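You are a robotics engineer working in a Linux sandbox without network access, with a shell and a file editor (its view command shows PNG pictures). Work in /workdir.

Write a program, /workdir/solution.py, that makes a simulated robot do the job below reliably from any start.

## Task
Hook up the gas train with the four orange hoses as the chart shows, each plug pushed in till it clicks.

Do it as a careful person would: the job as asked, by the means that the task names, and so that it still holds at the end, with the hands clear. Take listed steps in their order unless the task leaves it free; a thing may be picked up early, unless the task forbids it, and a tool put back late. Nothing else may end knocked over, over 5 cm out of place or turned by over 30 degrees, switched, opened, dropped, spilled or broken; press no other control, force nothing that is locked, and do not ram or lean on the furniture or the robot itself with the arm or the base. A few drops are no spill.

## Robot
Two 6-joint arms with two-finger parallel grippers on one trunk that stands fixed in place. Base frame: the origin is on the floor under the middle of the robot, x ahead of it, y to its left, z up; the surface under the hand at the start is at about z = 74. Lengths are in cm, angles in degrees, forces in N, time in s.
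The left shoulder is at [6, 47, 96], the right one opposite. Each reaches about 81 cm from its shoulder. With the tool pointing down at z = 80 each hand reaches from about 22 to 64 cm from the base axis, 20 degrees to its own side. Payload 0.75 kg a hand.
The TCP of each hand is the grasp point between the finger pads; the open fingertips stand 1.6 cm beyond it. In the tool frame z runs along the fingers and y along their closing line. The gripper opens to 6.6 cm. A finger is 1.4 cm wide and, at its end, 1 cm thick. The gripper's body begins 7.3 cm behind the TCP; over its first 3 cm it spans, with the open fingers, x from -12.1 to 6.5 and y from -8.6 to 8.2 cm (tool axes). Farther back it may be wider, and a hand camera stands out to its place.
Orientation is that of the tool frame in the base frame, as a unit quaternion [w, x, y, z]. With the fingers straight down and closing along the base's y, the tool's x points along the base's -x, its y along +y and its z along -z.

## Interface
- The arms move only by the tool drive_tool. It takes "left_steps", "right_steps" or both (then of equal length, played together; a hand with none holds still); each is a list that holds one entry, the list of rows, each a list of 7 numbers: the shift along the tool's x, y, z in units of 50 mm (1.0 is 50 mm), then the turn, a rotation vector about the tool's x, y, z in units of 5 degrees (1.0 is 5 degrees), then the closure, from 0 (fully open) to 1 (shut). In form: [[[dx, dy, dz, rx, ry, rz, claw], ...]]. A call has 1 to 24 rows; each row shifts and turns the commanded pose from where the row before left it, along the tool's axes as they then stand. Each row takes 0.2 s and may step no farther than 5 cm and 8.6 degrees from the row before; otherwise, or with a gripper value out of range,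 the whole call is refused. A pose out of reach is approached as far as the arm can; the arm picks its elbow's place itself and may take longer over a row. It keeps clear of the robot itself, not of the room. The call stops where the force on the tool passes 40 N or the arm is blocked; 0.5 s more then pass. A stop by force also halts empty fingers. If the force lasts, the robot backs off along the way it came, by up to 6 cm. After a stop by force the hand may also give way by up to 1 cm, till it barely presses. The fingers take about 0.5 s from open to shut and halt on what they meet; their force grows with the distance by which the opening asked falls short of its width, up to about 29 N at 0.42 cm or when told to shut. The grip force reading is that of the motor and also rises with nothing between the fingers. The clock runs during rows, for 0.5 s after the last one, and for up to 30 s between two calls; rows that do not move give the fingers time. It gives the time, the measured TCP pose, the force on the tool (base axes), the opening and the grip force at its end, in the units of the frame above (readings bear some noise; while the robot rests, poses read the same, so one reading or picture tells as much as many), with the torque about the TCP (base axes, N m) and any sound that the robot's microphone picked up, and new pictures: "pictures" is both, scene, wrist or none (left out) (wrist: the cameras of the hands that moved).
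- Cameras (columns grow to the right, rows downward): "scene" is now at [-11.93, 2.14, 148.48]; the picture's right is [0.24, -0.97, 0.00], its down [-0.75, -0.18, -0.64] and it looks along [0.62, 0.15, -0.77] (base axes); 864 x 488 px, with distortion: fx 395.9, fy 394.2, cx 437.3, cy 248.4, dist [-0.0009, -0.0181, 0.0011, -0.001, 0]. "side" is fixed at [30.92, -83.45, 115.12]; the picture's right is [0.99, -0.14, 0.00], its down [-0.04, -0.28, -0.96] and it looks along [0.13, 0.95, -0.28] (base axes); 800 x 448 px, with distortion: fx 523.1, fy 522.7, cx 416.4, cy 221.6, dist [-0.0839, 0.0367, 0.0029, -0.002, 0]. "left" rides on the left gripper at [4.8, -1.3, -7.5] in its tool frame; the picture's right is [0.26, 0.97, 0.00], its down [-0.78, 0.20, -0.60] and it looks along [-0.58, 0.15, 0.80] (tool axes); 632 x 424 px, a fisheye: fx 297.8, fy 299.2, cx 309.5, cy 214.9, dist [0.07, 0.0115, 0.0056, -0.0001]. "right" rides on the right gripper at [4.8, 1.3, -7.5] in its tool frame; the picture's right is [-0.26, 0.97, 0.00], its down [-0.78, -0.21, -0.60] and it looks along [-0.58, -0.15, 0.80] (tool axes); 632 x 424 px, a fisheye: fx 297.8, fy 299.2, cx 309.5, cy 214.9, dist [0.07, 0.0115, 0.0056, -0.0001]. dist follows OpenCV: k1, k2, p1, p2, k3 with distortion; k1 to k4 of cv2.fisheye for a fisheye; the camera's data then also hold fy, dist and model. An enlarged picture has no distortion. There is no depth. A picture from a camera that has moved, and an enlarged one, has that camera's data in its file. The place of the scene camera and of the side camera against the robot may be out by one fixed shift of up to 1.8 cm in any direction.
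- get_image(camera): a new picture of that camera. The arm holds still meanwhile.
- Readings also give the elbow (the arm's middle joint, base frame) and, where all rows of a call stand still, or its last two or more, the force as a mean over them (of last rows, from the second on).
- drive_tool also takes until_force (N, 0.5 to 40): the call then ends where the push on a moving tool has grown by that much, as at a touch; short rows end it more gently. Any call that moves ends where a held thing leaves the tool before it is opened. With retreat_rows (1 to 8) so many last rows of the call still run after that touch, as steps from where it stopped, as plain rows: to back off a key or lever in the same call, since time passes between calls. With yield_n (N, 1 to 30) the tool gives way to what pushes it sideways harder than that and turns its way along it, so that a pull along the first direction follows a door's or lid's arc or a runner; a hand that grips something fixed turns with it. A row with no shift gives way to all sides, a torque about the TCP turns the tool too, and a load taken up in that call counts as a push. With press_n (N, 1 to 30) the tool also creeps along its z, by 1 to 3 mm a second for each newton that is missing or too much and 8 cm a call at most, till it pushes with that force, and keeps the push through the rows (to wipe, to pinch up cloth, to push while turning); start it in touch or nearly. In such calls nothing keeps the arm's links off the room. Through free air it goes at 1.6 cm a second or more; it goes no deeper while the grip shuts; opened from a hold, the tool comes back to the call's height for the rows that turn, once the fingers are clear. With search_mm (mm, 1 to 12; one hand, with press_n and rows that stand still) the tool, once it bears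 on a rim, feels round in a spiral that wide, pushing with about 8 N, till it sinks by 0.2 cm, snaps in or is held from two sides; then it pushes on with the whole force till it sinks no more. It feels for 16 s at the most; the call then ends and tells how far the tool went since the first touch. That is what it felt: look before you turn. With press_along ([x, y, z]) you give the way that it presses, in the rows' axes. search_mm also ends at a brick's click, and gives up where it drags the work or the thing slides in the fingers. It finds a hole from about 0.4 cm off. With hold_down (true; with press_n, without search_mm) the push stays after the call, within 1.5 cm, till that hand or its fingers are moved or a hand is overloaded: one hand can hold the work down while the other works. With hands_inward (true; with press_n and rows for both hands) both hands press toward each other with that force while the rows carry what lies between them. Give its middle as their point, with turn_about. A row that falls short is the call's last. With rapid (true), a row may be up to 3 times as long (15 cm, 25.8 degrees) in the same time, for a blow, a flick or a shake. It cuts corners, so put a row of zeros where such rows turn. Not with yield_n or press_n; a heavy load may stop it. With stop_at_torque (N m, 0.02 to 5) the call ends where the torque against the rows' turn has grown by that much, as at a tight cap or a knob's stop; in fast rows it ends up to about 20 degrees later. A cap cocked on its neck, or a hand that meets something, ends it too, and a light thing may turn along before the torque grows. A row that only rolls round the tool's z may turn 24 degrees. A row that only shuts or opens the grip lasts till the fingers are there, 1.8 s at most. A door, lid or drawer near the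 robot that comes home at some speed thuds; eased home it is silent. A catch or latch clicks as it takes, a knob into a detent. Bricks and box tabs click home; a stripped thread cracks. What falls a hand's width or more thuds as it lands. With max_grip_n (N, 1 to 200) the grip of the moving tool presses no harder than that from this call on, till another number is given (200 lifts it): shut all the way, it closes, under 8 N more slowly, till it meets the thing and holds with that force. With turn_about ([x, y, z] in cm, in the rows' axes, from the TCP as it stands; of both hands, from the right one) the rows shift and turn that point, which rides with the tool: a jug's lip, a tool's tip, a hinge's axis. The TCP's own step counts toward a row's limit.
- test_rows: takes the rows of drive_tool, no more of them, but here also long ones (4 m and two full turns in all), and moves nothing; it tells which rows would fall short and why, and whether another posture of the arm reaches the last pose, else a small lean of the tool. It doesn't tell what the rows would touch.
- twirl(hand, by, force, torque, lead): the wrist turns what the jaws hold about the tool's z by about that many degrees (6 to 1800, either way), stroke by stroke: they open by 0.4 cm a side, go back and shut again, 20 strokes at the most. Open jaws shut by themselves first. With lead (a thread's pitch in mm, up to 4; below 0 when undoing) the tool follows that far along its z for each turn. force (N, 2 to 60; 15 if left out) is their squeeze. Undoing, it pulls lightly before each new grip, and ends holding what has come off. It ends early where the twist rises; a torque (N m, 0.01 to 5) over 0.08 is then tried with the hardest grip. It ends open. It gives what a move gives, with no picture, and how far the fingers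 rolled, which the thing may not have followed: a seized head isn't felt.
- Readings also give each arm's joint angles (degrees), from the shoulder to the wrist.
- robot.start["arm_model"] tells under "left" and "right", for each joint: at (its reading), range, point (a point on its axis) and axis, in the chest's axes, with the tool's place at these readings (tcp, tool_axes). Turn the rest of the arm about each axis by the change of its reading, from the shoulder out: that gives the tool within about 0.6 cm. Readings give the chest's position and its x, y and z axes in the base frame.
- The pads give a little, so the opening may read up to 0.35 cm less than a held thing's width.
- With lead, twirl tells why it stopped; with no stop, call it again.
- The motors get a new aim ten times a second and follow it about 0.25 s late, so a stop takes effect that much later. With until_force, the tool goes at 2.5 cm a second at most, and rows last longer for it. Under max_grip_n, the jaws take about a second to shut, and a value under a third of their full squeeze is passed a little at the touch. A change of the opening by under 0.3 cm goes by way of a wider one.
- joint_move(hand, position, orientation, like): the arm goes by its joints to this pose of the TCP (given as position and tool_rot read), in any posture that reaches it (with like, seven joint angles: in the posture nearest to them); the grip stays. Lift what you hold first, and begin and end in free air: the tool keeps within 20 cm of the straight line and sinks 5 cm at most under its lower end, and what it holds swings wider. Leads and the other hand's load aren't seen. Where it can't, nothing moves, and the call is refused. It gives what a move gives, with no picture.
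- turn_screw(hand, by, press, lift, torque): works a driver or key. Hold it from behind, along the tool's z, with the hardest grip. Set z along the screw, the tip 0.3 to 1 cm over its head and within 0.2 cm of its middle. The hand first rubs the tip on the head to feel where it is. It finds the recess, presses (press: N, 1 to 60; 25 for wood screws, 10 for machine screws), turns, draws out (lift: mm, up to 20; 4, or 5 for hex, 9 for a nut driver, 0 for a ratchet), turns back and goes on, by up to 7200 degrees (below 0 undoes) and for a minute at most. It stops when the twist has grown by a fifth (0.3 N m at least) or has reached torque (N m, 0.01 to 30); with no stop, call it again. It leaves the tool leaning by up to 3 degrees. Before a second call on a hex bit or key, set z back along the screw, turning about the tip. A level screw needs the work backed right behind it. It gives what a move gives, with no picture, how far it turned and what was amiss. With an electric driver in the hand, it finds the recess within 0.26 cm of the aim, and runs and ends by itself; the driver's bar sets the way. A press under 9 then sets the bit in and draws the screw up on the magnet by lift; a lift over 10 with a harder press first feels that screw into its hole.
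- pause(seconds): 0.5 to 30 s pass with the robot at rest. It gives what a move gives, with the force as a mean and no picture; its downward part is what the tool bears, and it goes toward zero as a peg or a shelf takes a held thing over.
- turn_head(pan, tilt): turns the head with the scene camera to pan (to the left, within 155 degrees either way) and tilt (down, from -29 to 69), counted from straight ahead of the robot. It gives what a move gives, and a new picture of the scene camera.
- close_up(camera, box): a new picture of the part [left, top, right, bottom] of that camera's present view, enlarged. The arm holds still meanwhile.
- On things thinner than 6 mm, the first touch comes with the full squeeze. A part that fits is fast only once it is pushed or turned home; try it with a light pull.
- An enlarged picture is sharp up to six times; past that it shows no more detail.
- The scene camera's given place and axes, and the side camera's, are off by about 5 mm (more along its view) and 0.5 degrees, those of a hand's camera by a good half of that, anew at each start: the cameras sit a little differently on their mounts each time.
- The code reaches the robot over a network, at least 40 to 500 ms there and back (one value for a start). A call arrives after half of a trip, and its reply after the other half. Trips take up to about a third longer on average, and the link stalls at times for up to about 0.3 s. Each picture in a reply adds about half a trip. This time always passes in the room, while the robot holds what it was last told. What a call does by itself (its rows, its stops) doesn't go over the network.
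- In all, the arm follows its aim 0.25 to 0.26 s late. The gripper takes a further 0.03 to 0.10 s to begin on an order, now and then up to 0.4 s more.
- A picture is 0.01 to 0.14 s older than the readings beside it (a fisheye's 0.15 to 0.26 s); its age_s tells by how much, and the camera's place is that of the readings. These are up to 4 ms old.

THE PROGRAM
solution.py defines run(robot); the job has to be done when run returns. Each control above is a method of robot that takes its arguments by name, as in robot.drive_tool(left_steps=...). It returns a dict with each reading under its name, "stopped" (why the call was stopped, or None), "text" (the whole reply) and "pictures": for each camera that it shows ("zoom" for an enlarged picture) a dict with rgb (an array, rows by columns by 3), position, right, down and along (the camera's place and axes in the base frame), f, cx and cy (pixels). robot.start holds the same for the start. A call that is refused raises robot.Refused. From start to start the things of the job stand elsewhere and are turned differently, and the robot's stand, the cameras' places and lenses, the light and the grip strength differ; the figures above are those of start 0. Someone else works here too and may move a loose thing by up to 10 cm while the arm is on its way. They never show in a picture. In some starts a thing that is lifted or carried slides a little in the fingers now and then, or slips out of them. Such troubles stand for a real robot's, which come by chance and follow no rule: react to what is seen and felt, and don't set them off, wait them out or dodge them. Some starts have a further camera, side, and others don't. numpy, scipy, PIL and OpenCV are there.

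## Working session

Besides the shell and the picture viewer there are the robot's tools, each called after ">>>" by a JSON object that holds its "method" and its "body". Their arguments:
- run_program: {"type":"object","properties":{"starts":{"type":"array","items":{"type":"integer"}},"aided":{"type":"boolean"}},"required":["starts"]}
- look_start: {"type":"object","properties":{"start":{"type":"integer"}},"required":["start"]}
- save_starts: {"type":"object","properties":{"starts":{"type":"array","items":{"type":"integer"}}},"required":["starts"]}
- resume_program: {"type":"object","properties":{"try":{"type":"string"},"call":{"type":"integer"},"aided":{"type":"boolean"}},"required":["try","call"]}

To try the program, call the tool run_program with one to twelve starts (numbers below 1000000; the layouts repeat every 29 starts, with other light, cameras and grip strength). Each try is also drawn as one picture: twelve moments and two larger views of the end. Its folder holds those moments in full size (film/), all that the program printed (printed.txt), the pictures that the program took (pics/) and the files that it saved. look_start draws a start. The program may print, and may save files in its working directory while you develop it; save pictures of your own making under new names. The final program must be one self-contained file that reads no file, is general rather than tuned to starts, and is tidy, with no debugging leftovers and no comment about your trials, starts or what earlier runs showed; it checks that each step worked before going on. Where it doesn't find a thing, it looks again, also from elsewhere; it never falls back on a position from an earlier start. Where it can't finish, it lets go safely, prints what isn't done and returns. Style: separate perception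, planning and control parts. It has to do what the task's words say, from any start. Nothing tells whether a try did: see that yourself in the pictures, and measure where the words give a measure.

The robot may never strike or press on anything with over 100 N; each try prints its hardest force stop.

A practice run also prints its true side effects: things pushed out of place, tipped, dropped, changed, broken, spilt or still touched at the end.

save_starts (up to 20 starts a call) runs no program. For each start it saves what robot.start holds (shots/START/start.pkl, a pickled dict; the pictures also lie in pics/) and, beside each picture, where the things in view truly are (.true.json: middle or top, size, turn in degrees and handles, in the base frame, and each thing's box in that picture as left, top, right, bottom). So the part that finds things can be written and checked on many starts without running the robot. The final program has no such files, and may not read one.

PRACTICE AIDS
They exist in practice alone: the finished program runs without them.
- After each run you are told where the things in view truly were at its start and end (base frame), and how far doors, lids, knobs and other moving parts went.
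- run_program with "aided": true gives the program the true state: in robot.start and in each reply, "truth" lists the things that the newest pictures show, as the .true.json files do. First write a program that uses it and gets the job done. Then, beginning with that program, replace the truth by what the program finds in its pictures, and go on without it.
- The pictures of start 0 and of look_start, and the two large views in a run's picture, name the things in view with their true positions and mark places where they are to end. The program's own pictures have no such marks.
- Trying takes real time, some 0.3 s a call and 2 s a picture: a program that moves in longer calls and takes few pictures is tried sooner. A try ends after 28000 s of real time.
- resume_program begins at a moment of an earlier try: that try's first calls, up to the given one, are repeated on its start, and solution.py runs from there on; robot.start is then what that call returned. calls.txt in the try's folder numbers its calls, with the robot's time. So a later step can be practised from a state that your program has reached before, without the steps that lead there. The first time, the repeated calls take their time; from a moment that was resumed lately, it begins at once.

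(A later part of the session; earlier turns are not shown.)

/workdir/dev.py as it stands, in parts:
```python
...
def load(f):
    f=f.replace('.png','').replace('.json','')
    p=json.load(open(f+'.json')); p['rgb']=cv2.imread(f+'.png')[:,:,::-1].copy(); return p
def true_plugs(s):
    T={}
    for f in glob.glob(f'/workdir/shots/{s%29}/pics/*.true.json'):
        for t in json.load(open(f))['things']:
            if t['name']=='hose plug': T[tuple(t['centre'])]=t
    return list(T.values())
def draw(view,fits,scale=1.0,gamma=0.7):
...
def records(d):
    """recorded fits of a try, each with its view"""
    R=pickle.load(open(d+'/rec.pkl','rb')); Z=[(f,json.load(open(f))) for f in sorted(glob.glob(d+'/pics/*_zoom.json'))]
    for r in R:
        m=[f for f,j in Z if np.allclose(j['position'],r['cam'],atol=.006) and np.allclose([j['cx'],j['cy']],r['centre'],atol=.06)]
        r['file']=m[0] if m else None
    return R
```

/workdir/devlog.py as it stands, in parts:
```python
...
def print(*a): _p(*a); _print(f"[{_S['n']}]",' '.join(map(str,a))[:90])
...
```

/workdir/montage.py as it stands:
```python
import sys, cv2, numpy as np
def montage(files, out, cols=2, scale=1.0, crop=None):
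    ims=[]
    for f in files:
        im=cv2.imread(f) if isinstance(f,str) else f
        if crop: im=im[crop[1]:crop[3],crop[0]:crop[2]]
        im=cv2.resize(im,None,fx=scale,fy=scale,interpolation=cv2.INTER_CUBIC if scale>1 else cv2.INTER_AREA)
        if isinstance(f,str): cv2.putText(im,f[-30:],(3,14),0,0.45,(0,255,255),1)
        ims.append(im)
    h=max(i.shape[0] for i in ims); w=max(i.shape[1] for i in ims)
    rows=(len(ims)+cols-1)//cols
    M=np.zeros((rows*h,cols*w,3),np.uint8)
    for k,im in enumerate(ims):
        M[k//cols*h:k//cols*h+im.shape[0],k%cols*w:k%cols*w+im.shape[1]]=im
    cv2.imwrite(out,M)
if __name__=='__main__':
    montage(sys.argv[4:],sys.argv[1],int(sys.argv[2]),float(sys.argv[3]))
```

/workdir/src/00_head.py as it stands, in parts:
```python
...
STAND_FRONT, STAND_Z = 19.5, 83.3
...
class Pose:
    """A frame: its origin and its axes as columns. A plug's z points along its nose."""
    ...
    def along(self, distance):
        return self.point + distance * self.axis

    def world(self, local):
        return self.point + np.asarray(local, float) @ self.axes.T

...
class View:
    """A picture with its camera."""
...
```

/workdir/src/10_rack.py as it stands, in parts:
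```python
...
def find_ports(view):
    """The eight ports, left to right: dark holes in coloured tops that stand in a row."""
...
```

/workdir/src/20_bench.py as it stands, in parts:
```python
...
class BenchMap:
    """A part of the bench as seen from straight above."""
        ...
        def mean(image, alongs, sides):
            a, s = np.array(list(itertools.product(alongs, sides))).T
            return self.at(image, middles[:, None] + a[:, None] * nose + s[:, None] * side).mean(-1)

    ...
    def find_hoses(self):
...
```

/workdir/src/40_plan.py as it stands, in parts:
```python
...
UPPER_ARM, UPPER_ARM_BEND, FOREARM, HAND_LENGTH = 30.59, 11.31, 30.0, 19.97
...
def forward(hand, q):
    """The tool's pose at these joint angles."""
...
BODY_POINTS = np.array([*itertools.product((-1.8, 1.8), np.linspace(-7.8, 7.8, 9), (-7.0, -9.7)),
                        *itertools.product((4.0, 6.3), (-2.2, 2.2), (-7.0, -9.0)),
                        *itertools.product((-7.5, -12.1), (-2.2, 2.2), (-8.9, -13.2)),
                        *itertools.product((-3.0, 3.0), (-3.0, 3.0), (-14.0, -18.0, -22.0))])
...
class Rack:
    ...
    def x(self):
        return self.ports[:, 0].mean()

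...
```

View /workdir/runs/025_start2/film.png

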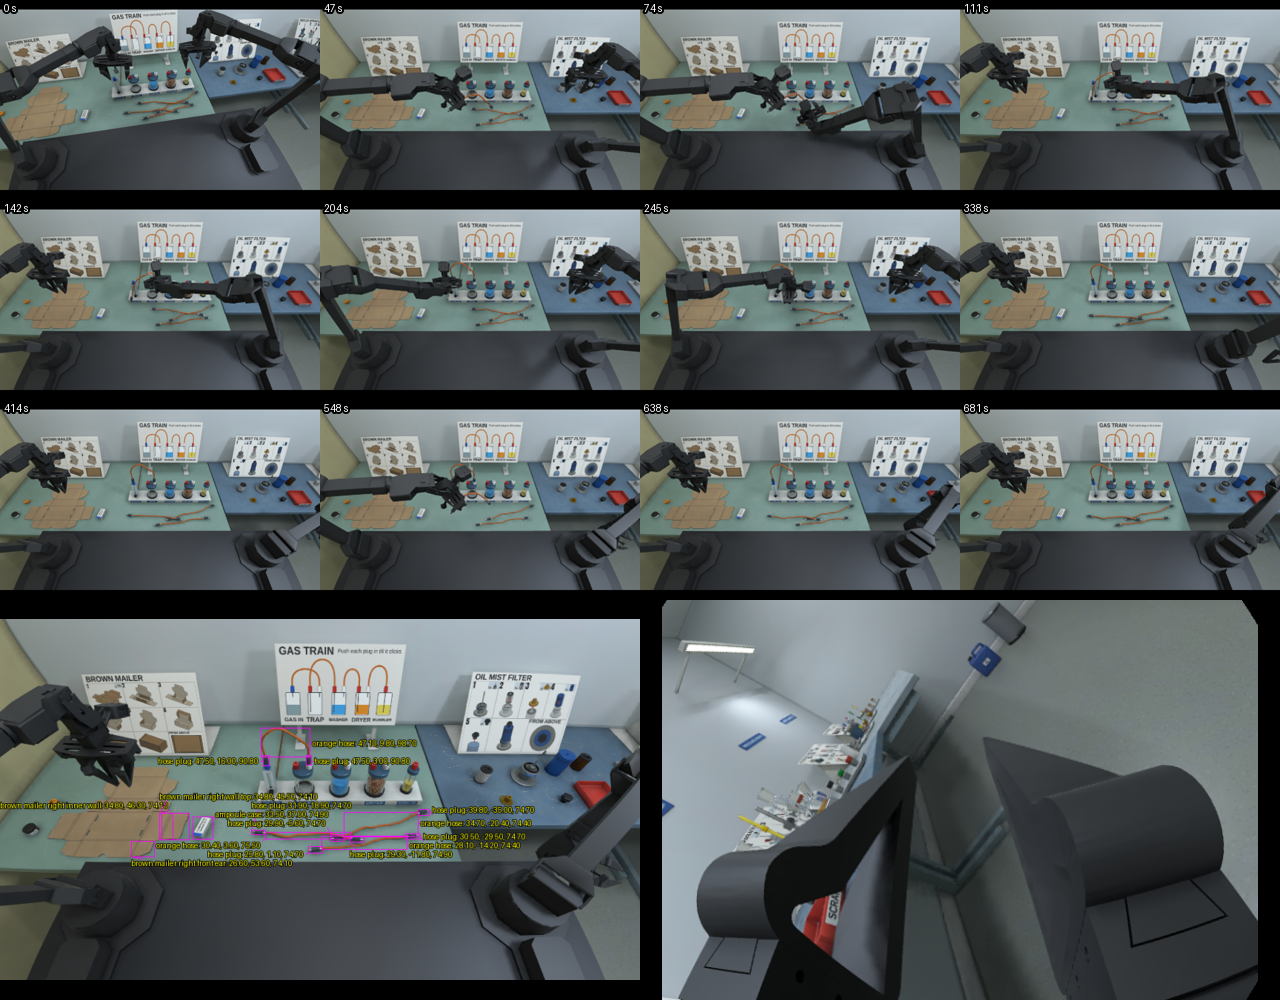

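```bash
cd /workdir; cat > seg.sh <<'EOF'
#!/bin/sh
awk -F'[][]' -v a=$2 -v b=$3 '{split($2,x," "); if (x[1]>=a && x[1]<=b) print}' runs/$1/log.txt | cut -c1-${4:-230}
EOF
chmod +x seg.sh; ./seg.sh 025_start3 222 246; echo; ./seg.sh 025_start9 234 253; echo; ./seg.sh 025_start5 238 256; grep -c "out of reach" runs/025_*/log.txt
```

```text
[222   468s]     r [26.47 -2.93 88.  ] F[ 0 -5  2] w5.0 q[ 88  39  94 -72  77 118] 
[223   469s]     r [28.12 -2.97 87.44] F[-1 -2  2] w5.0 q[ 86  40  94 -74  76 119] 
[224   469s] PlugFinder find None true [39.8, -2.3, 82.6] yaw -26.0 tilt 18
[225   473s]     r [28.16 -2.96 87.39] F[0 0 2] w5.0 q[ 86  40  94 -74  75 119] 
[226   473s] PlugFinder find None true [39.6, -2.4, 82.7] yaw -26.0 tilt 18
[227   477s]     r [26.43 -3.21 86.42] F[0 0 2] w5.0 q[ 88  41  94 -73  77 121] ["right hand out of reach, approached as far as the arm can: row 4 (row 4: the arm would meet the robot's body; short by 0.4 cm and 0.0 degrees)"]
[228   477s] PlugFinder find [38.96  3.03 89.44] [ 0.84  0.15 -0.51] s0.42 d[-0.21  7.03  4.44] true [39.5, -2.6, 82.8] yaw -26.0 tilt 18
[228   477s] == take_plug [0]
[229   480s]     r [26.4  -3.26 86.36] F[1 0 2] w5.0 q[ 88  41  94 -73  77 121] ["right hand out of reach, approached as far as the arm can: row 2 (row 2: the arm would meet the robot's body; short by 0.3 cm and 1.0 degrees)"]
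[230   480s] PlugFinder find [39.49  2.95 89.36] [ 0.73  0.1  -0.68] s0.33 d[ 0.52 -0.08 -0.07] true [39.5, -2.6, 82.9] yaw -26.0 tilt 18
[231   484s]     r [26.41 -3.28 86.33] F[1 0 4] w5.0 q[ 88  41  94 -73  77 121] ["right hand out of reach, approached as far as the arm can: row 4 (row 4: the arm would meet the robot's body; short by 0.4 cm and 1.0 degrees)"]
[232   484s] PlugFinder find None true [39.5, -2.6, 82.9] yaw -26.0 tilt 18
[233   484s] PlugFinder find [38.96  2.89 89.34] [ 0.77  0.1  -0.63] s0.31 d[-0.52 -0.06 -0.02] true [39.5, -2.6, 83.0] yaw -26.0 tilt 18
[234   490s]     r [26.41 -3.31 86.29] F[2 0 2] w5.0 q[ 88  41  94 -73  77 121] ["right hand out of reach, approached as far as the arm can: row 4 (row 4: the arm would meet the robot's body; short by 0.3 cm and 1.0 degrees)"]
[235   490s]     r [26.42 -3.32 86.28] F[ 1 -1  3] w5.0 q[ 88  41  94 -73  77 121] ["right hand out of reach, approached as far as the arm can: row 1 (row 1: the arm would meet the robot's body; short by 0.3 cm and 0.0 degrees)"]
[236   490s] PlugFinder find None true [39.5, -2.6, 83.0] yaw -26.0 tilt 18
[237   490s] PlugFinder find [40.06  3.14 89.5 ] [ 0.76  0.08 -0.65] s0.31 d[1.09 0.25 0.15] true [39.5, -2.7, 83.0] yaw -26.0 tilt 18
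[238   496s]     r [26.42 -3.34 86.26] F[0 0 2] w5.0 q[ 88  41  94 -73  77 121] ["right hand out of reach, approached as far as the arm can: row 3 (row 3: the arm would meet the robot's body; short by 0.3 cm and 1.0 degrees)"]
[239   497s]     r [26.42 -3.34 86.26] F[1 0 2] w5.0 q[ 88  41  94 -73  77 121] 
[240   497s] PlugFinder find None true [39.5, -2.7, 83.1] yaw -26.0 tilt 18
[241   497s] PlugFinder find [40.07  3.03 89.22] [ 0.91  0.23 -0.34] s0.33 d[ 0.02 -0.11 -0.28] true [39.5, -2.7, 83.1] yaw -26.0 tilt 18
[241   497s] Setback: the plug went out of sight
[241   497s] == recover []
[242   503s]     r [26.43 -3.36 86.24] F[0 1 1] w5.0 q[ 88  41  94 -73  77 121] 
[243   505s]     r [19.52 -2.96 87.57] F[ 0  0 -3] w5.0 q[ 96  40  93 -67  84 120] 
[244   510s]     r [56.93 -5.17 90.88] F[-5 -2  4] w5.04 q[ 54  54  54 -73  61  53] ['stopped in row 23 (right hand): the force on the tool passed its limit at 52 N (the readings are from after the stop); the commanded pose is now
[244   510s] Setback: stopped in row 23 (right hand): the force on the tool passed its limit at 52 N (the readings are from after the stop); the commanded pose is now the measured one
[244   510s] == recover []
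[245   512s]     r [56.92 -5.17 90.88] F[-4 -1  3] w5.04 q[ 54  54  55 -73  61  53] 
[246   514s]     r [51.34 -4.24 92.75] F[ 6  9 -3] w5.0 q[ 60  47  64 -73  65  57] 

[234   519s]     r [ 25.    -6.8  103.79] F[3 6 0] w0.53 q[ 69  -1 100 -12  54  22] 
[235   520s]     r [ 24.87  -7.07 103.96] F[2 5 1] w0.53 q[ 69  -2 101 -12  53  24] 
[235   520s] == spot_hanging_plug [-5]
[236   526s]     l [21.73  4.38 88.39] F[0 6 3] w5.03 q[ 94  34 102 -72  76 123] 
[237   527s]     l [23.18  4.13 87.69] F[0 2 2] w5.03 q[ 92  35 102 -74  74 124] 
[238   527s] PlugFinder find [31.77  2.48 81.02] [ 0.07  0.15 -0.99] s0.45 d[-2.3  -1.52 -3.98] true [34.1, 0.8, 81.6] yaw 35.0 tilt 13
[238   527s] == take_plug [-5]
[239   532s]     l [24.11  3.36 85.8 ] F[-1  7  3] w5.03 q[ 90  38 100 -74  73 124] ["left hand out of reach, approached as far as the arm can: row 4 (row 4: the arm would meet the robot's body; short by 1.5 cm and 1.0 degrees)"]
[240   532s] PlugFinder find [31.92  2.36 80.92] [ 0.24  0.35 -0.91] s0.37 d[ 0.15 -0.12 -0.11] true [33.6, 1.2, 81.6] yaw 34.0 tilt 13
[241   537s]     l [24.15  3.29 85.8 ] F[-1  6  4] w5.03 q[ 90  38  99 -74  72 124] ["left hand out of reach, approached as far as the arm can: row 2 (row 2: the arm would meet the robot's body; short by 0.8 cm and 1.0 degrees)"]
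[242   537s] PlugFinder find [31.07  2.98 81.  ] [ 0.04  0.17 -0.98] s0.51 d[-0.85  0.63  0.09] true [32.4, 2.1, 81.5] yaw 34.0 tilt 13
[243   541s]     l [24.17  3.22 85.8 ] F[-1  2  3] w5.03 q[ 90  38  99 -74  72 124] ["left hand out of reach, approached as far as the arm can: row 1 (row 1: the arm would meet the robot's body; short by 0.3 cm and 0.0 degrees)"]
[244   541s] PlugFinder find [32.77  2.1  80.93] [ 0.06  0.08 -1.  ] s0.58 d[ 1.7  -0.89 -0.07] true [32.8, 1.8, 81.6] yaw 34.0 tilt 13
[245   544s]     l [24.19  3.2  85.8 ] F[-1  2  2] w5.03 q[ 90  38  99 -74  72 124] ["left hand out of reach, approached as far as the arm can: row 2 (row 2: the arm would meet the robot's body; short by 0.8 cm and 1.0 degrees)"]
[246   544s] PlugFinder find [31.42  2.68 81.02] [ 0.06  0.16 -0.98] s0.64 d[-1.35  0.58  0.09] true [32.2, 2.2, 81.6] yaw 34.0 tilt 13
[247   549s]     l [24.21  3.18 85.79] F[0 3 2] w5.03 q[ 90  38  99 -74  72 124] ["left hand out of reach, approached as far as the arm can: row 1 (row 1: the arm would meet the robot's body; short by 0.3 cm and 0.0 degrees)"]
[248   549s] PlugFinder find [31.51  2.55 81.04] [ 0.07  0.16 -0.99] s0.65 d[ 0.09 -0.12  0.02] true [32.5, 2.0, 81.6] yaw 34.0 tilt 13
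[249   552s]     l [24.24  3.16 85.78] F[-1  2  1] w5.03 q[ 90  38  99 -74  72 124] ["left hand out of reach, approached as far as the arm can: row 2 (row 2: the arm would meet the robot's body; short by 0.8 cm and 0.0 degrees)"]
[249   552s] Setback: the fingers did not close on the plug
[249   552s] == recover []
[250   554s]     l [24.25  3.15 85.77] F[-1  2  2] w5.03 q[ 90  38  99 -74  72 124] 
[251   556s]     l [18.43  3.67 87.71] F[ 0 -1 -3] w5.03 q[ 98  36  99 -68  79 123] 
[252   560s]     l [ 12.85  38.88 116.09] F[ 2  0 -2] w5.03 q[102 -42 110 -31 125  88] ['left hand out of reach, approached as far as the arm can: row 17 (row 17: joint 5 at its end (1 is at the shoulder); short by 0.6 cm and 0.0 
[253   561s]     l [ 12.44  38.92 116.08] F[ 1 -1  2] w5.03 q[104 -43 110 -30 126  90] ['left hand out of reach, approached as far as the arm can: row 1 (row 1: joint 5 at its end (1 is at the shoulder); short by 1.8 cm and 1.0 de

[238   466s]     l [36.99  9.13 79.18] F[ 4 -5 -3] w0.57 q[ 58  36  92 -26  47  -3] 
[238   466s] == hand_over []
[239   471s]     l [ 24.06   7.92 103.1 ] F[ 2 -6  0] w0.57 q[ 70  -3 105 -13  51  25] 
[239   471s] == spot_hanging_plug [5]
[240   476s]     r [21.5  -4.4  88.08] F[ 0 -4  1] w4.95 q[ 94  35 102 -72  77 123] 
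[241   478s]     r [22.94 -4.12 87.33] F[-1 -4  2] w4.95 q[ 92  36 102 -74  75 124] 
[242   478s] PlugFinder find [32.59 -2.79 81.48] [ 0.12 -0.25 -0.96] s0.55 d[-1.29  1.21 -3.52] true [32.6, -3.1, 81.9] yaw 110.0 tilt 13
[242   478s] == take_plug [5]
[243   482s]     r [24.51 -3.82 86.09] F[-1 -6  3] w4.95 q[ 90  38 100 -75  73 124] ["right hand out of reach, approached as far as the arm can: row 3 (row 3: the arm would meet the robot's body; short by 0.3 cm and 0.0 degrees)"]
[244   482s] PlugFinder find [32.02 -2.65 81.72] [ 0.16 -0.21 -0.96] s0.55 d[-0.58  0.14  0.24] true [32.8, -3.0, 81.9] yaw 110.0 tilt 14
[245   485s]     r [24.57 -3.67 86.09] F[-1 -7  5] w4.95 q[ 90  38 100 -75  73 124] ["right hand out of reach, approached as far as the arm can: row 2 (row 2: the arm would meet the robot's body; short by 0.9 cm and 0.0 degrees)"]
[246   485s] PlugFinder find [32.39 -2.67 81.6 ] [ 0.14 -0.23 -0.96] s0.50 d[ 0.38 -0.02 -0.12] true [32.8, -3.0, 81.9] yaw 110.0 tilt 14
[247   489s]     r [24.6  -3.62 86.09] F[-2 -6  3] w4.95 q[ 90  38 100 -75  73 124] ["right hand out of reach, approached as far as the arm can: row 1 (row 1: the arm would meet the robot's body; short by 0.3 cm and 0.0 degrees)"]
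[248   489s] PlugFinder find [32.35 -2.67 81.62] [ 0.14 -0.23 -0.96] s0.49 d[-0.04  0.01  0.02] true [32.7, -3.0, 81.9] yaw 110.0 tilt 14
[249   492s]     r [24.61 -3.59 86.09] F[-1 -4  4] w4.95 q[ 90  38 100 -75  73 124] ["right hand out of reach, approached as far as the arm can: row 2 (row 2: the arm would meet the robot's body; short by 0.9 cm and 0.0 degrees)"]
[250   492s] PlugFinder find [32.36 -2.65 81.62] [ 0.14 -0.23 -0.96] s0.49 d[0.01 0.01 0.  ] true [32.7, -3.0, 81.9] yaw 110.0 tilt 14
[251   494s]     r [24.63 -3.57 86.09] F[-1 -4  3] w4.95 q[ 90  38 100 -75  73 124] ["right hand out of reach, approached as far as the arm can: row 1 (row 1: the arm would meet the robot's body; short by 0.3 cm and 0.0 degrees)"]
[252   494s] PlugFinder find [32.35 -2.65 81.64] [ 0.14 -0.23 -0.96] s0.50 d[-0.    0.    0.01] true [32.7, -3.0, 81.9] yaw 110.0 tilt 14
[253   497s]     r [24.64 -3.56 86.08] F[-1 -4  3] w4.95 q[ 90  38 100 -75  73 124] ["right hand out of reach, approached as far as the arm can: row 1 (row 1: the arm would meet the robot's body; short by 0.3 cm and 0.0 degrees)"]
[253   497s] Setback: the fingers did not close on the plug
[253   497s] == recover []
[254   498s]     r [24.64 -3.55 86.08] F[-2 -4  4] w4.95 q[ 90  38 100 -75  73 124] 
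[255   500s]     r [18.71 -4.02 87.67] F[ 0  0 -3] w4.95 q[ 98  36  99 -69  80 122] 
[256   505s]     r [ 12.43 -48.3  110.01] F[ 0  1 -3] w4.95 q[ 19 -65 125 -10 107  17] ["right hand out of reach, approached as far as the arm can: row 19 (row 19: the arm can't take that pose from this posture; short by 3.6 cm an
runs/025_start0/log.txt:0
runs/025_start2/log.txt:25
runs/025_start3/log.txt:25
runs/025_start4/log.txt:4
runs/025_start5/log.txt:9
runs/025_start6/log.txt:0
runs/025_start8/log.txt:0
runs/025_start9/log.txt:9
```

```bash
cd /workdir; cat > /tmp/a.py <<'EOF'
import sys; sys.path.insert(0,'/workdir')
from dev import *
for h,q in (('right',[87,33,112,-90,66,134]),('right',[88,41,94,-73,77,121]),('left',[90,38,100,-74,73,124]),('right',[90,38,100,-75,73,124]),('right',[94,35,102,-72,77,123]),('right',[98,36,99,-69,80,122])):
    p=forward(h,np.array(q,float)); P=p.world(BODY_POINTS)
    g=np.maximum(P[:,0]-STAND_FRONT,P[:,2]-STAND_Z); k=g.argmin()
    print(p.point,p.axis,g.min(),BODY_POINTS[k],P[k],'wrist',p.along(-HAND_LENGTH))
EOF
python3 /tmp/a.py; grep -n "out of reach" runs/025_start4/log.txt | cut -c1-330; sed -n 128,132p runs/025_start2/calls.txt | cut -c1-600; grep -h "out of reach" runs/025_start2/log.txt | head -3
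```

```text
[26.48 -4.78 86.66] [ 0.92  0.19 -0.33] -0.4886089269637637 [ 6.3  2.2 -7. ] [17.62 -5.29 82.81] wrist [ 8.02 -8.48 93.31]
[26.15 -3.1  86.29] [ 0.93 -0.07 -0.36] -0.668220429174113 [ 6.3  2.2 -7. ] [17.33 -1.61 82.63] wrist [ 7.59 -1.61 93.49]
[24.36  3.74 85.79] [ 0.92  0.   -0.39] -0.8360336684683318 [ 6.3 -2.2 -7. ] [15.32  2.85 82.46] wrist [ 6.    3.73 93.65]
[24.45 -3.5  86.  ] [ 0.92  0.01 -0.38] -0.7265048183370055 [ 6.3  2.2 -7. ] [15.44 -2.72 82.57] wrist [ 6.   -3.73 93.65]
[21.58 -4.56 87.8 ] [ 0.93 -0.   -0.37] 0.9327741371868683 [ 6.3  2.2 -7. ] [12.63 -3.79 84.23] wrist [ 3.03 -4.52 95.19]
[18.45 -3.68 88.09] [ 0.93  0.   -0.37] 1.246149789475325 [ 6.3  2.2 -7. ] [ 9.49 -2.94 84.55] wrist [-0.08 -3.73 95.53]
235:[168   324s]     r [39.29 -9.15 80.3 ] F[-2 -4  3] w4.97 q[  70   48  106 -104   68  162] ["right hand out of reach, approached as far as the arm can: row 9 (row 9: the arm would meet the robot's body; short by 0.3 cm and 3.0 degrees)"]
294:[202   407s]     r [34.27 -9.17 81.38] F[ 1  4 -5] w2.66 q[ 76  42 111 -97  66 161] ["right hand out of reach, approached as far as the arm can: row 5 (row 5: the arm would meet the robot's body; short by 0.7 cm and 0.0 degrees)"]
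424:[291   562s]     l [27.91  3.1  86.35] F[ 1 -1  1] w5.03 q[ 86  41  94 -74  75 121] ["left hand out of reach, approached as far as the arm can: row 4 (row 4: the arm would meet the robot's body; short by 0.5 cm and 0.0 degrees)"]
708:[501   967s]     l [45.67 26.95 94.73] F[ 4 -4 -2] w2.69 q[  27    0  134 -175   10  160] ['left hand out of reach, approached as far as the arm can: row 2 (row 2: joint 4 at its end (1 is at the shoulder); short by 0.5 cm and 2.0 degrees)']
128 279.2 s drive_tool
129 279.5 s close_up
130 284.1 s drive_tool
131 284.4 s close_up
132 288.7 s drive_tool
[130   284s]     r [26.16 -4.68 86.6 ] F[-1 -6  3] w4.94 q[ 87  33 112 -90  66 134] ["right hand out of reach, approached as far as the arm can: row 4 (row 4: the arm would meet the robot's body; short by 0.7 cm and 1.0 degrees)"]
[132   289s]     r [26.19 -4.59 86.6 ] F[-1 -6  4] w4.94 q[ 87  33 112 -90  66 134] ["right hand out of reach, approached as far as the arm can: row 2 (row 2: the arm would meet the robot's body; short by 0.9 cm and 1.0 degrees)"]
[134   293s]     r [26.23 -4.54 86.61] F[-1 -4  3] w4.94 q[ 87  33 112 -90  66 134] ["right hand out of reach, approached as far as the arm can: row 1 (row 1: the arm would meet the robot's body; short by 0.3 cm and 0.0 degrees)"]
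```

```bash
cd /workdir; ./seg.sh 025_start0 160 180 260; echo; ./seg.sh 025_start4 490 510 260; cat runs/025_start4/printed.txt
```

```text
[160   312s]     l [50.92  7.16 92.01] F[ 0  2 13] w1.38 q[ 57  41  75 -70  59 105] 
[161   313s]     l [50.92  7.16 91.66] F[ 3  0 12] w1.38 q[ 57  41  75 -70  58 105] ['heard: snap']
[162   315s]     l [50.94  7.17 91.68] F[-6  6  3] w1.38 q[ 57  41  75 -69  58 105] 
[163   316s]     l [51.04  7.16 91.64] F[-2  3  2] w2.69 q[ 57  41  75 -69  58 105] 
[164   318s]     l [45.63  6.36 94.1 ] F[ 3 -7 -2] w2.69 q[ 63  35  80 -67  64 106] 
[164   318s] == begin_link []
[164   318s] == survey []
[165   323s]     l [ 28.37  42.9  104.05] F[ 3 -2  2] w2.69 q[ 10 -25 118   0  87  10] 
[167   324s] find_hoses [([[42.8, 7.3], [48.2, -23.8]], 0.07), ([[48.7, -16.5], [48.7, 15.1]], 0.1), ([[51.8, 6.4]], 1.0), ([[51.8, 8.9]], 1.0), ([[51.5, -12.7]], 1.0), ([[48.5, -17.7]], 1.0), ([[51.4, 12.3]], 1.0)]
[167   324s] PLAN (4, 5) right heading 5 arch 130.0 pinch [46.28 10.2  74.37] long 24.5 hd -83 tip 30 lean 10 open 1.9 cpu 3.7
[167   324s] == pinch_hose []
[168   335s]     l [42.68 24.12 90.05] F[-4  3  1] w1.88 q[ 22  10 116  38  37 -91] 
[169   336s]     l [43.17 22.89 87.93] F[-3  2  1] w1.88 q[ 24  14 115  40  34 -92] 
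[170   336s] shift_from (array([-0.23,  0.19,  0.  ]), [array([46.12, 15.3 ])])
[171   339s]     l [44.24 14.86 82.32] F[-4  4  1] w1.88 q[ 34  27 106  41  25 -87] 
[172   339s] snap_to_hose [ 0.17  0.02 -0.  ]
[173   341s]     l [44.69 13.9  81.17] F[-4  2  5] w1.88 q[ 34  30 104  43  24 -87] ['stopped in row 5 (left hand): the force on the tool passed its limit at 59 N (the readings are from after the stop); the commanded pose is now the measured one']
[173   341s] Setback: stopped in row 5 (left hand): the force on the tool passed its limit at 59 N (the readings are from after the stop); the commanded pose is now the measured one
[173   341s] == recover []
[174   342s]     l [44.71 13.91 81.14] F[-2  1  2] w2.7 q[ 34  30 104  43  24 -87] 
[175   344s]     l [43.13 17.   86.47] F[ 5 -3 -3] w2.7 q[ 32  19 110  37  30 -84] 
[176   348s]     l [ 28.09  42.84 103.79] F[ 3 -1  0] w2.7 q[ 10 -26 119   0  86   9] 
[176   348s] == begin_link []
[176   348s] == survey []
[178   349s] find_hoses [([[48.2, -23.8], [42.8, 7.3]], 0.06), ([[48.7, 15.1], [48.7, -16.5]], 0.11), ([[51.9, 6.4]], 1.0), ([[51.5, -12.8]], 1.0), ([[51.6, 8.9]], 1.0), ([[51.4, 12.3]], 1.0)]
[178   349s] PLAN (4, 5) right heading 5 arch 130.0 pinch [46.32 10.59 74.37] long 24.5 hd -83 tip 15 lean 26 open 1.9 cpu 3.4
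[178   349s] == pinch_hose []
[179   360s]     l [38.7  19.08 90.62] F[ 1 -1  3] w1.88 q[ 46   6 120 -24  28 -21] 
[180   362s]     l [39.18 18.52 87.96] F[-4  3  1] w1.88 q[ 46  10 120 -27  24 -20] 

[490   946s]     l [52.28 23.75 92.17] F[ 6 -7  0] w1.39 q[ 48  37  93 -83  75 122] 
[491   948s]     l [52.09 23.66 92.08] F[ 4 -6  1] w1.39 q[ 48  31 102 -90  66 123] 
[492   950s]     l [51.91 23.6  91.95] F[ 3 -7  1] w1.39 q[ 46  27 110 -99  57 124] 
[493   953s]     l [51.73 23.64 91.81] F[-1 -5  2] w1.39 q[  43   23  116 -110   47  126] 
[494   955s]     l [51.52 23.76 91.67] F[-1 -3  2] w1.39 q[  38   19  121 -124   38  131] 
[495   957s]     l [51.36 23.95 91.48] F[ 0 -3  0] w1.39 q[  33   16  123 -142   27  140] 
[496   960s]     l [51.23 24.31 91.26] F[ 2 -5  0] w1.39 q[  28   15  124 -174   20  162] 
[497   962s]     l [51.18 24.35 91.27] F[ 5 -4  0] w1.38 q[  27   14  124 -175   17  162] 
[498   963s]     l [51.16 24.35 91.29] F[ 3 -2  0] w1.38 q[  27   14  123 -174   15  160] 
[499   964s]     l [50.97 24.43 90.95] F[ 1 -1 -1] w2.69 q[  27   14  123 -175   14  160] 
[500   966s]     l [45.79 26.98 94.67] F[ 5 -2 -3] w2.69 q[  27    0  133 -173   10  158] 
[501   967s]     l [45.67 26.95 94.73] F[ 4 -4 -2] w2.69 q[  27    0  134 -175   10  160] ['left hand out of reach, approached as far as the arm can: row 2 (row 2: joint 4 at its end (1 is at the shoulder); short by 0.5 cm and 2.0 degrees)']
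[502   968s]     l [45.63 26.97 94.79] F[ 5 -2 -2] w2.69 q[  27    0  134 -175   10  160] 
[504   969s] ARCH -153
[504   969s] == spot_hanging_plug [10]
[505   973s]     l [49.33 11.79 92.54] F[-7  3  1] w5.08 q[  53   39  109 -137   74  156] ['stopped in row 12 (left hand): the force on the tool passed its limit at 61 N (the readings are from after the stop); the commanded pose is now the measured one']
[505   973s] Setback: stopped in row 12 (left hand): the force on the tool passed its limit at 61 N (the readings are from after the stop); the commanded pose is now the measured one
[505   973s] == recover []
[506   974s]     l [49.32 11.82 92.55] F[-8  3  1] w5.08 q[  53   39  109 -137   74  156] 
[507   975s]     l [42.98 13.24 91.17] F[ 2 -3 -5] w4.97 q[  60   37  120 -132   81  160] 
[508   981s]     l [ 34.03  47.18 100.13] F[-1  0 -4] w4.97 q[ 23  -8 119 -35  85  48] 
[509   984s]     l [ 28.3   43.08 103.77] F[ 0 -1 -3] w4.97 q[  9 -24 118   1  87   8] 
[509   984s] == finish_link [0, 2]
[197] Setback: the plug could not be lined up with the white port of the dryer
[505] Setback: stopped in row 12 (left hand): the force on the tool passed its limit at 61 N (th
```

```bash
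cd /workdir; ls runs/025_start0/pics | sed -n 1,400p | grep -n "left.png" | tail -50 | head -30; cat > /tmp/a.py <<'EOF'
import sys; sys.path.insert(0,'/workdir')
from dev import *
T=json.load(open(glob.glob('/workdir/shots/0/pics/*scene.true.json')[0]))
for t in T['things']:
    if 'hose' not in t['name']: print({k:v for k,v in t.items() if k in('name','centre','size','top','yaw')})
EOF
python3 /tmp/a.py; grep -n "PortFinder find" runs/025_start0/log.txt | head -4
```

```text
2:000_left.png
14:007_left.png
16:009_left.png
18:012_left.png
20:014_left.png
102:200_left.png
104:202_left.png
110:212_left.png
112:214_left.png
114:216_left.png
116:219_left.png
170:321_left.png
172:323_left.png
174:325_left.png
176:327_left.png
{'name': 'ampoule case', 'centre': [38.5, 42.0, 74.9], 'size': [7.0, 3.0, 1.8], 'yaw': -10.0}
```

```bash
cd /workdir; rm -f v/a.png; python3 montage.py v/a.png 2 1.0 runs/025_start0/pics/200_left.png runs/025_start0/pics/202_left.png runs/025_start0/pics/212_left.png runs/025_start0/pics/216_left.png; grep -n "PortFinder" runs/025_start0/log.txt | sed -n '1,3p;20,24p' | cut -c1-200; ./seg.sh 025_start0 178 200 200
```

```text
43:[ 34    72s] PortFinder locate [52.03  1.23 90.24] [-0.01  0.03  1.  ] s0.68 d[-2.22  2.22  0.64] 
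47:[ 36    77s] PortFinder locate [51.97  1.03 90.1 ] [0.01 0.04 1.  ] s0.58 d[-0.07 -0.2  -0.14] 
52:[ 39    82s] PortFinder locate [51.92  1.06 90.07] [-0.01  0.04  1.  ] s0.69 d[-0.08 -0.07 -0.1 ] 
302:[220   438s] PortFinder locate [ 52.   -10.85  89.88] [0.03 0.03 1.  ] s0.64 d[ 0.   -0.   -0.18] 
306:[222   441s] PortFinder locate [ 52.03 -10.88  90.03] [0.03 0.03 1.  ] s0.66 d[ 0.03 -0.04  0.02] 
310:[224   444s] PortFinder locate [ 52.04 -10.86  89.93] [0.03 0.03 1.  ] s0.62 d[ 0.03 -0.01 -0.09] 
341:[248   486s] PortFinder locate [51.76 -2.83 90.28] [-0.02  0.03  1.  ] s0.75 d[-0.18 -0.01  0.17] 
345:[250   489s] PortFinder locate [51.89 -2.97 90.29] [-0.02  0.03  1.  ] s0.63 d[ 0.13 -0.14  0.01] 
[178   349s] find_hoses [([[48.2, -23.8], [42.8, 7.3]], 0.06), ([[48.7, 15.1], [48.7, -16.5]], 0.11), ([[51.9, 6.4]], 1.0), ([[51.5, -12.8]], 1.0), ([[51.6, 8.9]], 1.0), ([[51.4, 12.3]], 1.0)]
[178   349s] PLAN (4, 5) right heading 5 arch 130.0 pinch [46.32 10.59 74.37] long 24.5 hd -83 tip 15 lean 26 open 1.9 cpu 3.4
[178   349s] == pinch_hose []
[179   360s]     l [38.7  19.08 90.62] F[ 1 -1  3] w1.88 q[ 46   6 120 -24  28 -21] 
[180   362s]     l [39.18 18.52 87.96] F[-4  3  1] w1.88 q[ 46  10 120 -27  24 -20] 
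[181   362s] shift_from (array([-0.53, -0.81,  0.  ]), [array([45.84, 14.26]), array([48.76, 10.54])])
[182   364s]     l [41.73 11.8  82.49] F[-3  3  3] w1.88 q[ 50  27 106 -33  24  -9] 
[183   364s] snap_to_hose [-0.01 -0.    0.  ]
[184   366s]     l [43.87 10.53 78.18] F[-4  4  1] w1.88 q[ 48  36 100 -34  21  -8] 
[185   366s] snap_to_hose [-0.09 -0.01  0.  ]
[186   368s]     l [44.38 10.31 76.89] F[-2  4  3] w1.88 q[ 48  38  98 -37  20  -6] 
[187   368s] snap_to_hose [-0.01 -0.    0.  ]
[187   368s] == touch_bench []
[188   369s]     l [44.6  10.16 76.49] F[-12  11  16] w1.9 q[ 48  39  98 -38  19  -5] 
[189   370s]     l [44.57 10.15 76.51] F[-8  6  8] w1.93 q[ 48  39  98 -38  20  -5] 
[190   371s]     l [44.62 10.13 76.51] F[-6  5  7] w1.89 q[ 48  39  98 -38  20  -4] 
[191   373s]     l [44.7  10.06 76.48] F[-2  1  3] w1.58 q[ 48  39  97 -38  19  -5] 
[192   374s]     l [44.74 10.05 76.46] F[-3  2  4] w1.61 q[ 48  39  97 -39  19  -4] 
[193   375s]     l [44.7  10.07 76.28] F[-2  2  2] w0.51 q[ 48  39  97 -38  19  -4] 
[194   377s]     l [43.16 11.4  79.09] F[ 4 -4 -5] w0.51 q[ 48  33 102 -36  21  -6] 
[194   377s] == hand_over []
[195   382s]     l [ 31.34   6.96 104.49] F[ 3 -4  0] w0.51 q[60  4 93 -7 55 12] 
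[195   382s] == spot_hanging_plug [5]
[196   388s]     r [27.89 -4.62 88.37] F[ 0 -4  2] w5.06 q[ 85  33 103 -77  70 123] 
[197   389s]     r [29.35 -4.48 87.52] F[-1 -5  2] w5.06 q[ 83  35 102 -79  68 123] 
[198   389s] PlugFinder find [39.94  0.51 80.39] [ 0.08 -0.25 -0.97] s0.54 d[-0.32  4.51 -4.61] true [39.4, -1.0, 80.8] yaw 110.0 tilt 12
[198   389s] == take_plug [5]
[199   394s]     r [35.09  0.7  82.81] F[-2 -6  3] w5.06 q[ 77  49  82 -78  65 113] 
[200   394s] PlugFinder find [38.53 -0.01 81.08] [ 0.05 -0.14 -0.99] s0.57 d[-1.41 -0.52  0.69] true [38.6, -1.6, 80.9] yaw 110.0 tilt 11
```

View /workdir/v/a.png

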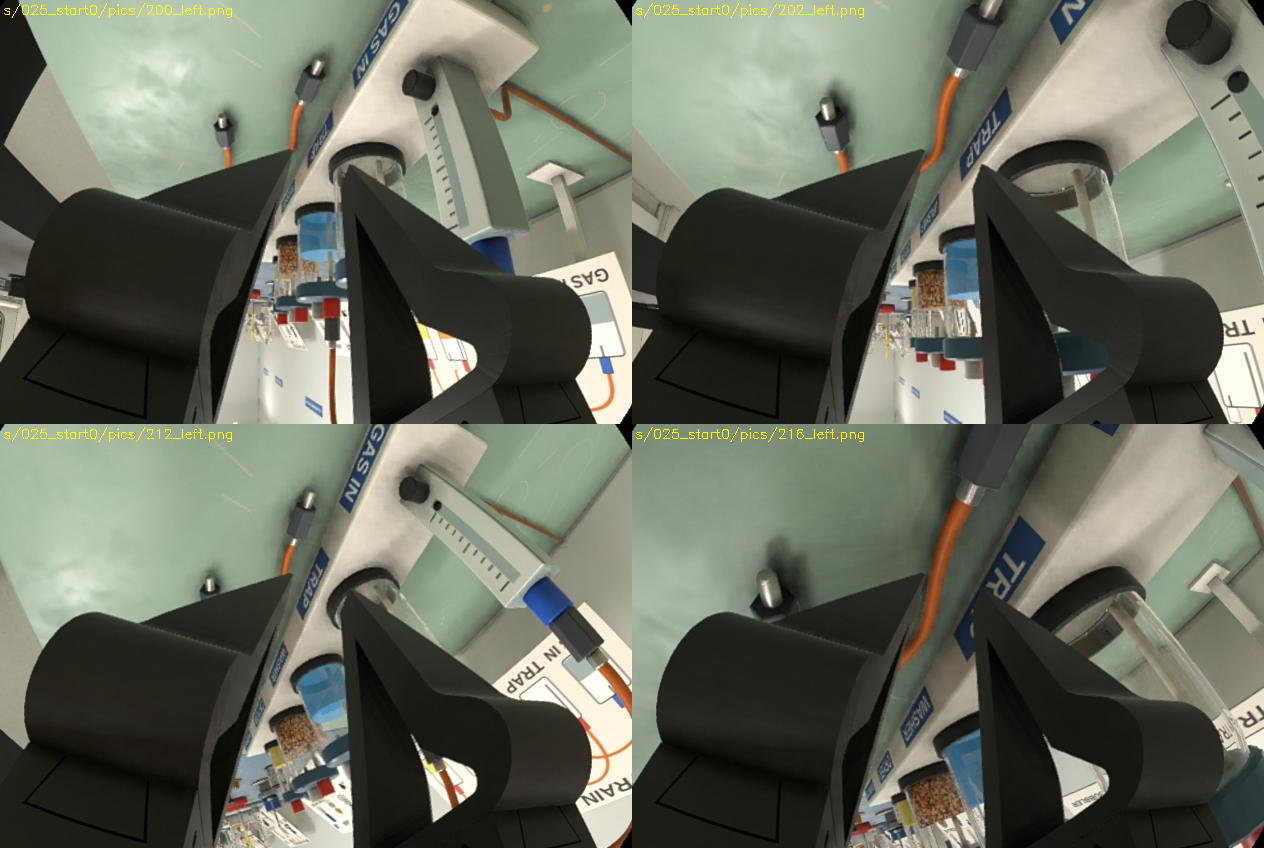

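```bash
cd /workdir; cat > /tmp/a.py <<'EOF'
import sys; sys.path.insert(0,'/workdir')
from dev import *
for d in sorted(glob.glob('runs/025_*')):
    s=int(d.split('start')[1])
    f=sorted(glob.glob(d+'/pics/*_zoom.png'))[0]
    v=View(load(f)); P=find_ports(v)
    H=BenchMap(v,(12,-52),(P[:,0].mean()-3.7,52)).find_hoses()
    T=np.array([t['centre'] for t in true_plugs(s)])
    E=[p.point-T[np.linalg.norm(T-p.point,axis=1).argmin()] for h in H for p in h.plugs]
    print(d,P[0],P[-1],'hose err',np.median(E,0)[:2])
EOF
python3 /tmp/a.py; for d in runs/025_*; do echo $d; grep "shift_from\|PLAN" $d/log.txt | head -3 | cut -c1-150;  grep "PortFinder" $d/log.txt | head -1; done
```

```text
runs/025_start0 [56.49 20.01 89.6 ] [ 56.79 -25.99  89.6 ] hose err [ 3.39 -1.55]
runs/025_start2 [49.98 17.49 89.6 ] [ 49.9  -28.51  89.6 ] hose err [1.6  1.32]
runs/025_start3 [53.71 26.28 89.6 ] [ 53.13 -19.72  89.6 ] hose err [0.46 0.52]
runs/025_start4 [56.36 27.12 89.6 ] [ 55.88 -18.88  89.6 ] hose err [2.46 1.25]
runs/025_start5 [47.77 15.1  89.6 ] [ 47.87 -30.9   89.6 ] hose err [ 0.11 -1.03]
runs/025_start6 [55.56 20.96 89.6 ] [ 55.34 -25.04  89.6 ] hose err [ 2.34 -0.1 ]
runs/025_start8 [54.49 20.36 89.6 ] [ 54.23 -25.64  89.6 ] hose err [ 1.2  -0.57]
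runs/025_start9 [49.48 30.5  89.6 ] [ 49.4 -15.5  89.6] hose err [ 1.39 -0.54]
runs/025_start0
[  3     4s] PLAN (1, 3) right heading 15 arch 132.0 pinch [31.29  5.82 74.37] long 20.5 hd -75 tip 0 lean 0 open 2.8 cpu 5.3
[  6    19s] shift_from (array([-2.41, -0.58,  0.  ]), [array([26.49, 13.85])])
[ 84   163s] PLAN (0, 2) left heading 0 arch -125.0 pinch [ 29.61 -19.2   74.37] long 22.5 hd 79 tip 0 lean 0 open 2.8 cpu 4.6
[ 34    72s] PortFinder locate [52.03  1.23 90.24] [-0.01  0.03  1.  ] s0.68 d[-2.22  2.22  0.64] 
runs/025_start2
[  3     5s] PLAN (0, 2) right heading 20 arch 132.0 pinch [32.35  8.7  74.37] long 23.5 hd -99 tip 0 lean 0 open 2.8 cpu 5.3
[  6    21s] shift_from (None, [])
[  8    23s] shift_from (array([-2.59, -2.85,  0.  ]), [array([30.19, 11.32])])
[ 39    93s] PortFinder locate [46.78  3.64 90.37] [-0.03  0.02  1.  ] s0.76 d[-1.3  -0.85  0.77] 
runs/025_start3
[  3     5s] PLAN (4, 5) left heading -15 arch -132.0 pinch [34.29 -4.32 74.37] long 23.5 hd 106 tip 0 lean 0 open 2.8 cpu 5.3
[  6    21s] shift_from (array([ 0.59, -0.64,  0.  ]), [array([ 40.4 , -12.25]), array([ 35.48, -10.41]), array([ 28.82, -10.16])])
[100   213s] PLAN (1, 3) left heading 0 arch -125.0 pinch [39.5  -6.39 74.37] long 23.5 hd 82 tip 0 lean 0 open 2.8 cpu 3.8
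[ 35    82s] PortFinder locate [50.48 -0.66 90.15] [0.   0.01 1.  ] s0.63 d[-2.67 -1.95  0.55] 
runs/025_start4
[  3     5s] PLAN (4, 5) left heading -10 arch -132.0 pinch [ 34.41 -11.91  74.37] long 23.5 hd 83 tip 0 lean 0 open 2.8 cpu 5.1
[  6    19s] shift_from (array([-1.45,  0.11,  0.  ]), [array([ 33.04, -17.28]), array([ 39.85, -15.75])])
[105   197s] PLAN (6, 7) right heading 0 arch 125.0 pinch [39.44 18.46 74.37] long 23.5 hd -79 tip 0 lean 0 open 2.1 cpu 3.6
[ 34    72s] PortFinder locate [51.52 -0.01 90.62] [-0.04 -0.02  1.  ] s0.71 d[-3.06 -2.13  1.02] 
runs/025_start5
[  3     5s] PLAN (1, 3) left heading -15 arch -132.0 pinch [ 33.08 -30.7   74.37] long 23.5 hd 105 tip 0 lean 0 open 2.8 cpu 5.2
[  6    20s] shift_from (array([-0.33,  1.25,  0.  ]), [array([ 34.81, -34.72]), array([ 35.86, -27.57])])
[ 22    44s] PLAN (1, 3) left heading -15 arch -132.0 pinch [ 33.12 -30.71  74.37] long 23.5 hd 102 tip 0 lean 0 open 2.8 cpu 4.6
[ 76   162s] PortFinder locate [47.23  7.68 89.49] [0.06 0.01 1.  ] s0.69 d[-0.62  1.58 -0.11] 
runs/025_start6
[  3     5s] PLAN (1, 3) right heading 15 arch 132.0 pinch [41.33  4.04 74.37] long 24.5 hd -93 tip 0 lean 0 open 2.3 cpu 5.2
[  6    20s] shift_from (array([-3.16, -1.25,  0.  ]), [array([37.88,  7.27])])
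[ 97   209s] PLAN (0, 2) left heading 0 arch -125.0 pinch [ 35.28 -20.2   74.37] long 23.5 hd 106 tip 0 lean 0 open 2.8 cpu 3.7
[ 34    80s] PortFinder locate [52.36 -0.87 89.82] [0.01 0.05 1.  ] s0.71 d[-0.82 -0.83  0.22] 
runs/025_start8
[  3     5s] PLAN (1, 3) right heading 15 arch 132.0 pinch [31.08  2.34 74.37] long 23.5 hd -91 tip 0 lean 0 open 2.8 cpu 5.3
[  6    19s] shift_from (array([-0.98,  1.89,  0.  ]), [array([41.13, 10.01]), array([29.87, 10.11]), array([39.98, 17.49])])
[ 95   192s] PLAN (0, 2) left heading 0 arch -125.0 pinch [39.97 -7.67 74.37] long 21.5 hd 111 tip 0 lean 0 open 2.2 cpu 3.6
[ 44    99s] PortFinder locate [51.55 -0.31 89.55] [0.02 0.02 1.  ] s0.72 d[-2.29  0.33 -0.05] 
runs/025_start9
[  3     6s] PLAN (4, 5) right heading 15 arch 132.0 pinch [35.89 17.18 74.37] long 22.5 hd -103 tip 0 lean 0 open 2.8 cpu 5.2
[  6    22s] shift_from (array([-1.11, -0.44,  0.  ]), [array([35.6 , 23.17])])
[123   280s] PLAN (6, 7) right heading 5 arch 130.0 pinch [31.2  11.44 74.37] long 23.5 hd -78 tip 0 lean 0 open 2.8 cpu 3.4
[ 37    90s] PortFinder locate [47.28 -0.68 90.89] [0. 0. 1.] s0.64 d[-0.77  1.82  1.29] 
```

```bash
cd /workdir; ./seg.sh 025_start5 323 329 200; ./seg.sh 025_start5 3 19 200; cat > /tmp/a.py <<'EOF'
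import sys; sys.path.insert(0,'/workdir')
from dev import *
R=records('runs/025_start5'); out=[]
for r in R:
    if r['n'] in (328,):
        v=View(load(r['file'])); g=Pose(*r['guess']); print(r['file'],g.point,r['res'])
        out.append(draw(v,[(plug_outline,g)]+([(plug_outline,Pose(*r['res'][:2]))] if r['res'] else []),1.0))
cv2.imwrite('/tmp/b.png',out[0])
EOF
python3 /tmp/a.py; ls runs/025_start5/pics | grep png | sed -n 5,14p; rm -f v/a.png
```

```text
[323   647s]     r [ 11.76 -48.26 109.75] F[ 0  1 -2] w2.67 q[ 68 -66 126 -19 118  61] ['right hand out of reach, approached as far as the arm can: row 19 (row 19: joint 5 at its end (1 is at the shou
[325   648s] ARCH 96
[325   648s] == swing_forward [5, 96]
[326   653s]     r [ 27.1  -18.74 103.38] F[ 0 -6 -1] w2.67 q[ 82  16 104 -63 106 132] 
[327   655s]     r [ 28.43 -19.26 102.74] F[1 4 0] w2.67 q[ 80  16 106 -64 104 133] 
[328   655s] PlugFinder find None true [47.5, -16.9, 90.9] yaw 123.0 tilt 3
[328   655s] Setback: the plug in the red port of the dryer was not found
[328   655s] == recover []
[329   656s]     r [ 28.44 -19.27 102.74] F[0 5 0] w2.67 q[ 80  16 106 -64 103 133] 
[  3     5s] find_hoses [([[34.8, -35.9], [25.1, -6.7]], 0.05), ([[36.2, -28.8], [35.2, 2.0]], 0.08), ([[23.8, 14.0], [31.4, -15.8]], 0.07), ([[38.2, 12.5], [39.8, -18.3]], 0.07)]
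[  3     5s] PLAN (1, 3) left heading -15 arch -132.0 pinch [ 33.08 -30.7   74.37] long 23.5 hd 105 tip 0 lean 0 open 2.8 cpu 5.2
[  3     5s] == pinch_hose []
[  4    19s]     r [ 35.07 -36.22  92.85] F[1 0 2] w2.79 q[ 20  -4 121   0  62 -84] 
[  5    20s]     r [ 35.09 -36.12  90.44] F[2 0 1] w2.79 q[ 20  -1 123   0  58 -84] 
[  6    20s] shift_from (array([-0.33,  1.25,  0.  ]), [array([ 34.81, -34.72]), array([ 35.86, -27.57])])
[  7    23s]     r [ 32.92 -29.34  83.59] F[1 0 2] w2.79 q[ 33  10 125   0  46 -72] 
[  8    23s] snap_to_hose [ 0.44  0.12 -0.  ]
[  9    25s]     r [ 33.02 -29.26  78.68] F[ 0 -1  2] w2.79 q[ 33  18 126   0  37 -72] 
[ 10    25s] snap_to_hose [-0.05 -0.01  0.  ]
[ 11    27s]     r [ 33.22 -29.16  77.26] F[1 0 2] w2.79 q[ 33  20 127   0  33 -72] 
[ 12    27s] snap_to_hose [-0. -0.  0.]
[ 12    27s] == touch_bench []
[ 13    28s]     r [ 33.3  -29.15  76.79] F[-2  1 11] w2.77 q[ 33  20 127   0  32 -72] 
[ 14    29s]     r [ 33.16 -29.23  76.75] F[-2  0  3] w2.8 q[ 33  20 127   0  32 -72] 
[ 15    30s]     r [ 33.16 -29.24  76.74] F[-2 -1  3] w2.8 q[ 33  20 127   0  32 -72] 
[ 16    32s]     r [ 33.19 -29.2   76.73] F[-1  1  2] w0.0 q[ 33  21 127   0  32 -72] 
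[ 17    34s]     r [ 32.52 -29.64  80.48] F[-2 -1 -3] w0.0 q[ 33  14 127   0  40 -72] 
[ 17    34s] Setback: the fingers did not close on one hose
[ 17    34s] == recover []
[ 18    35s]     r [ 32.62 -29.57  80.62] F[-1 -1 -3] w2.68 q[ 33  14 127   0  40 -72] 
[ 19    37s]     r [ 32.48 -29.67  87.33] F[-1  1 -3] w2.68 q[ 33   4 123   0  54 -72] 
runs/025_start5/pics/369_zoom.json [ 46.75 -16.84  90.86] None
002_scene.png
003_zoom.png
007_right.png
009_right.png
012_right.png
014_right.png
026_scene.png
027_zoom.png
031_right.png
033_right.png
```

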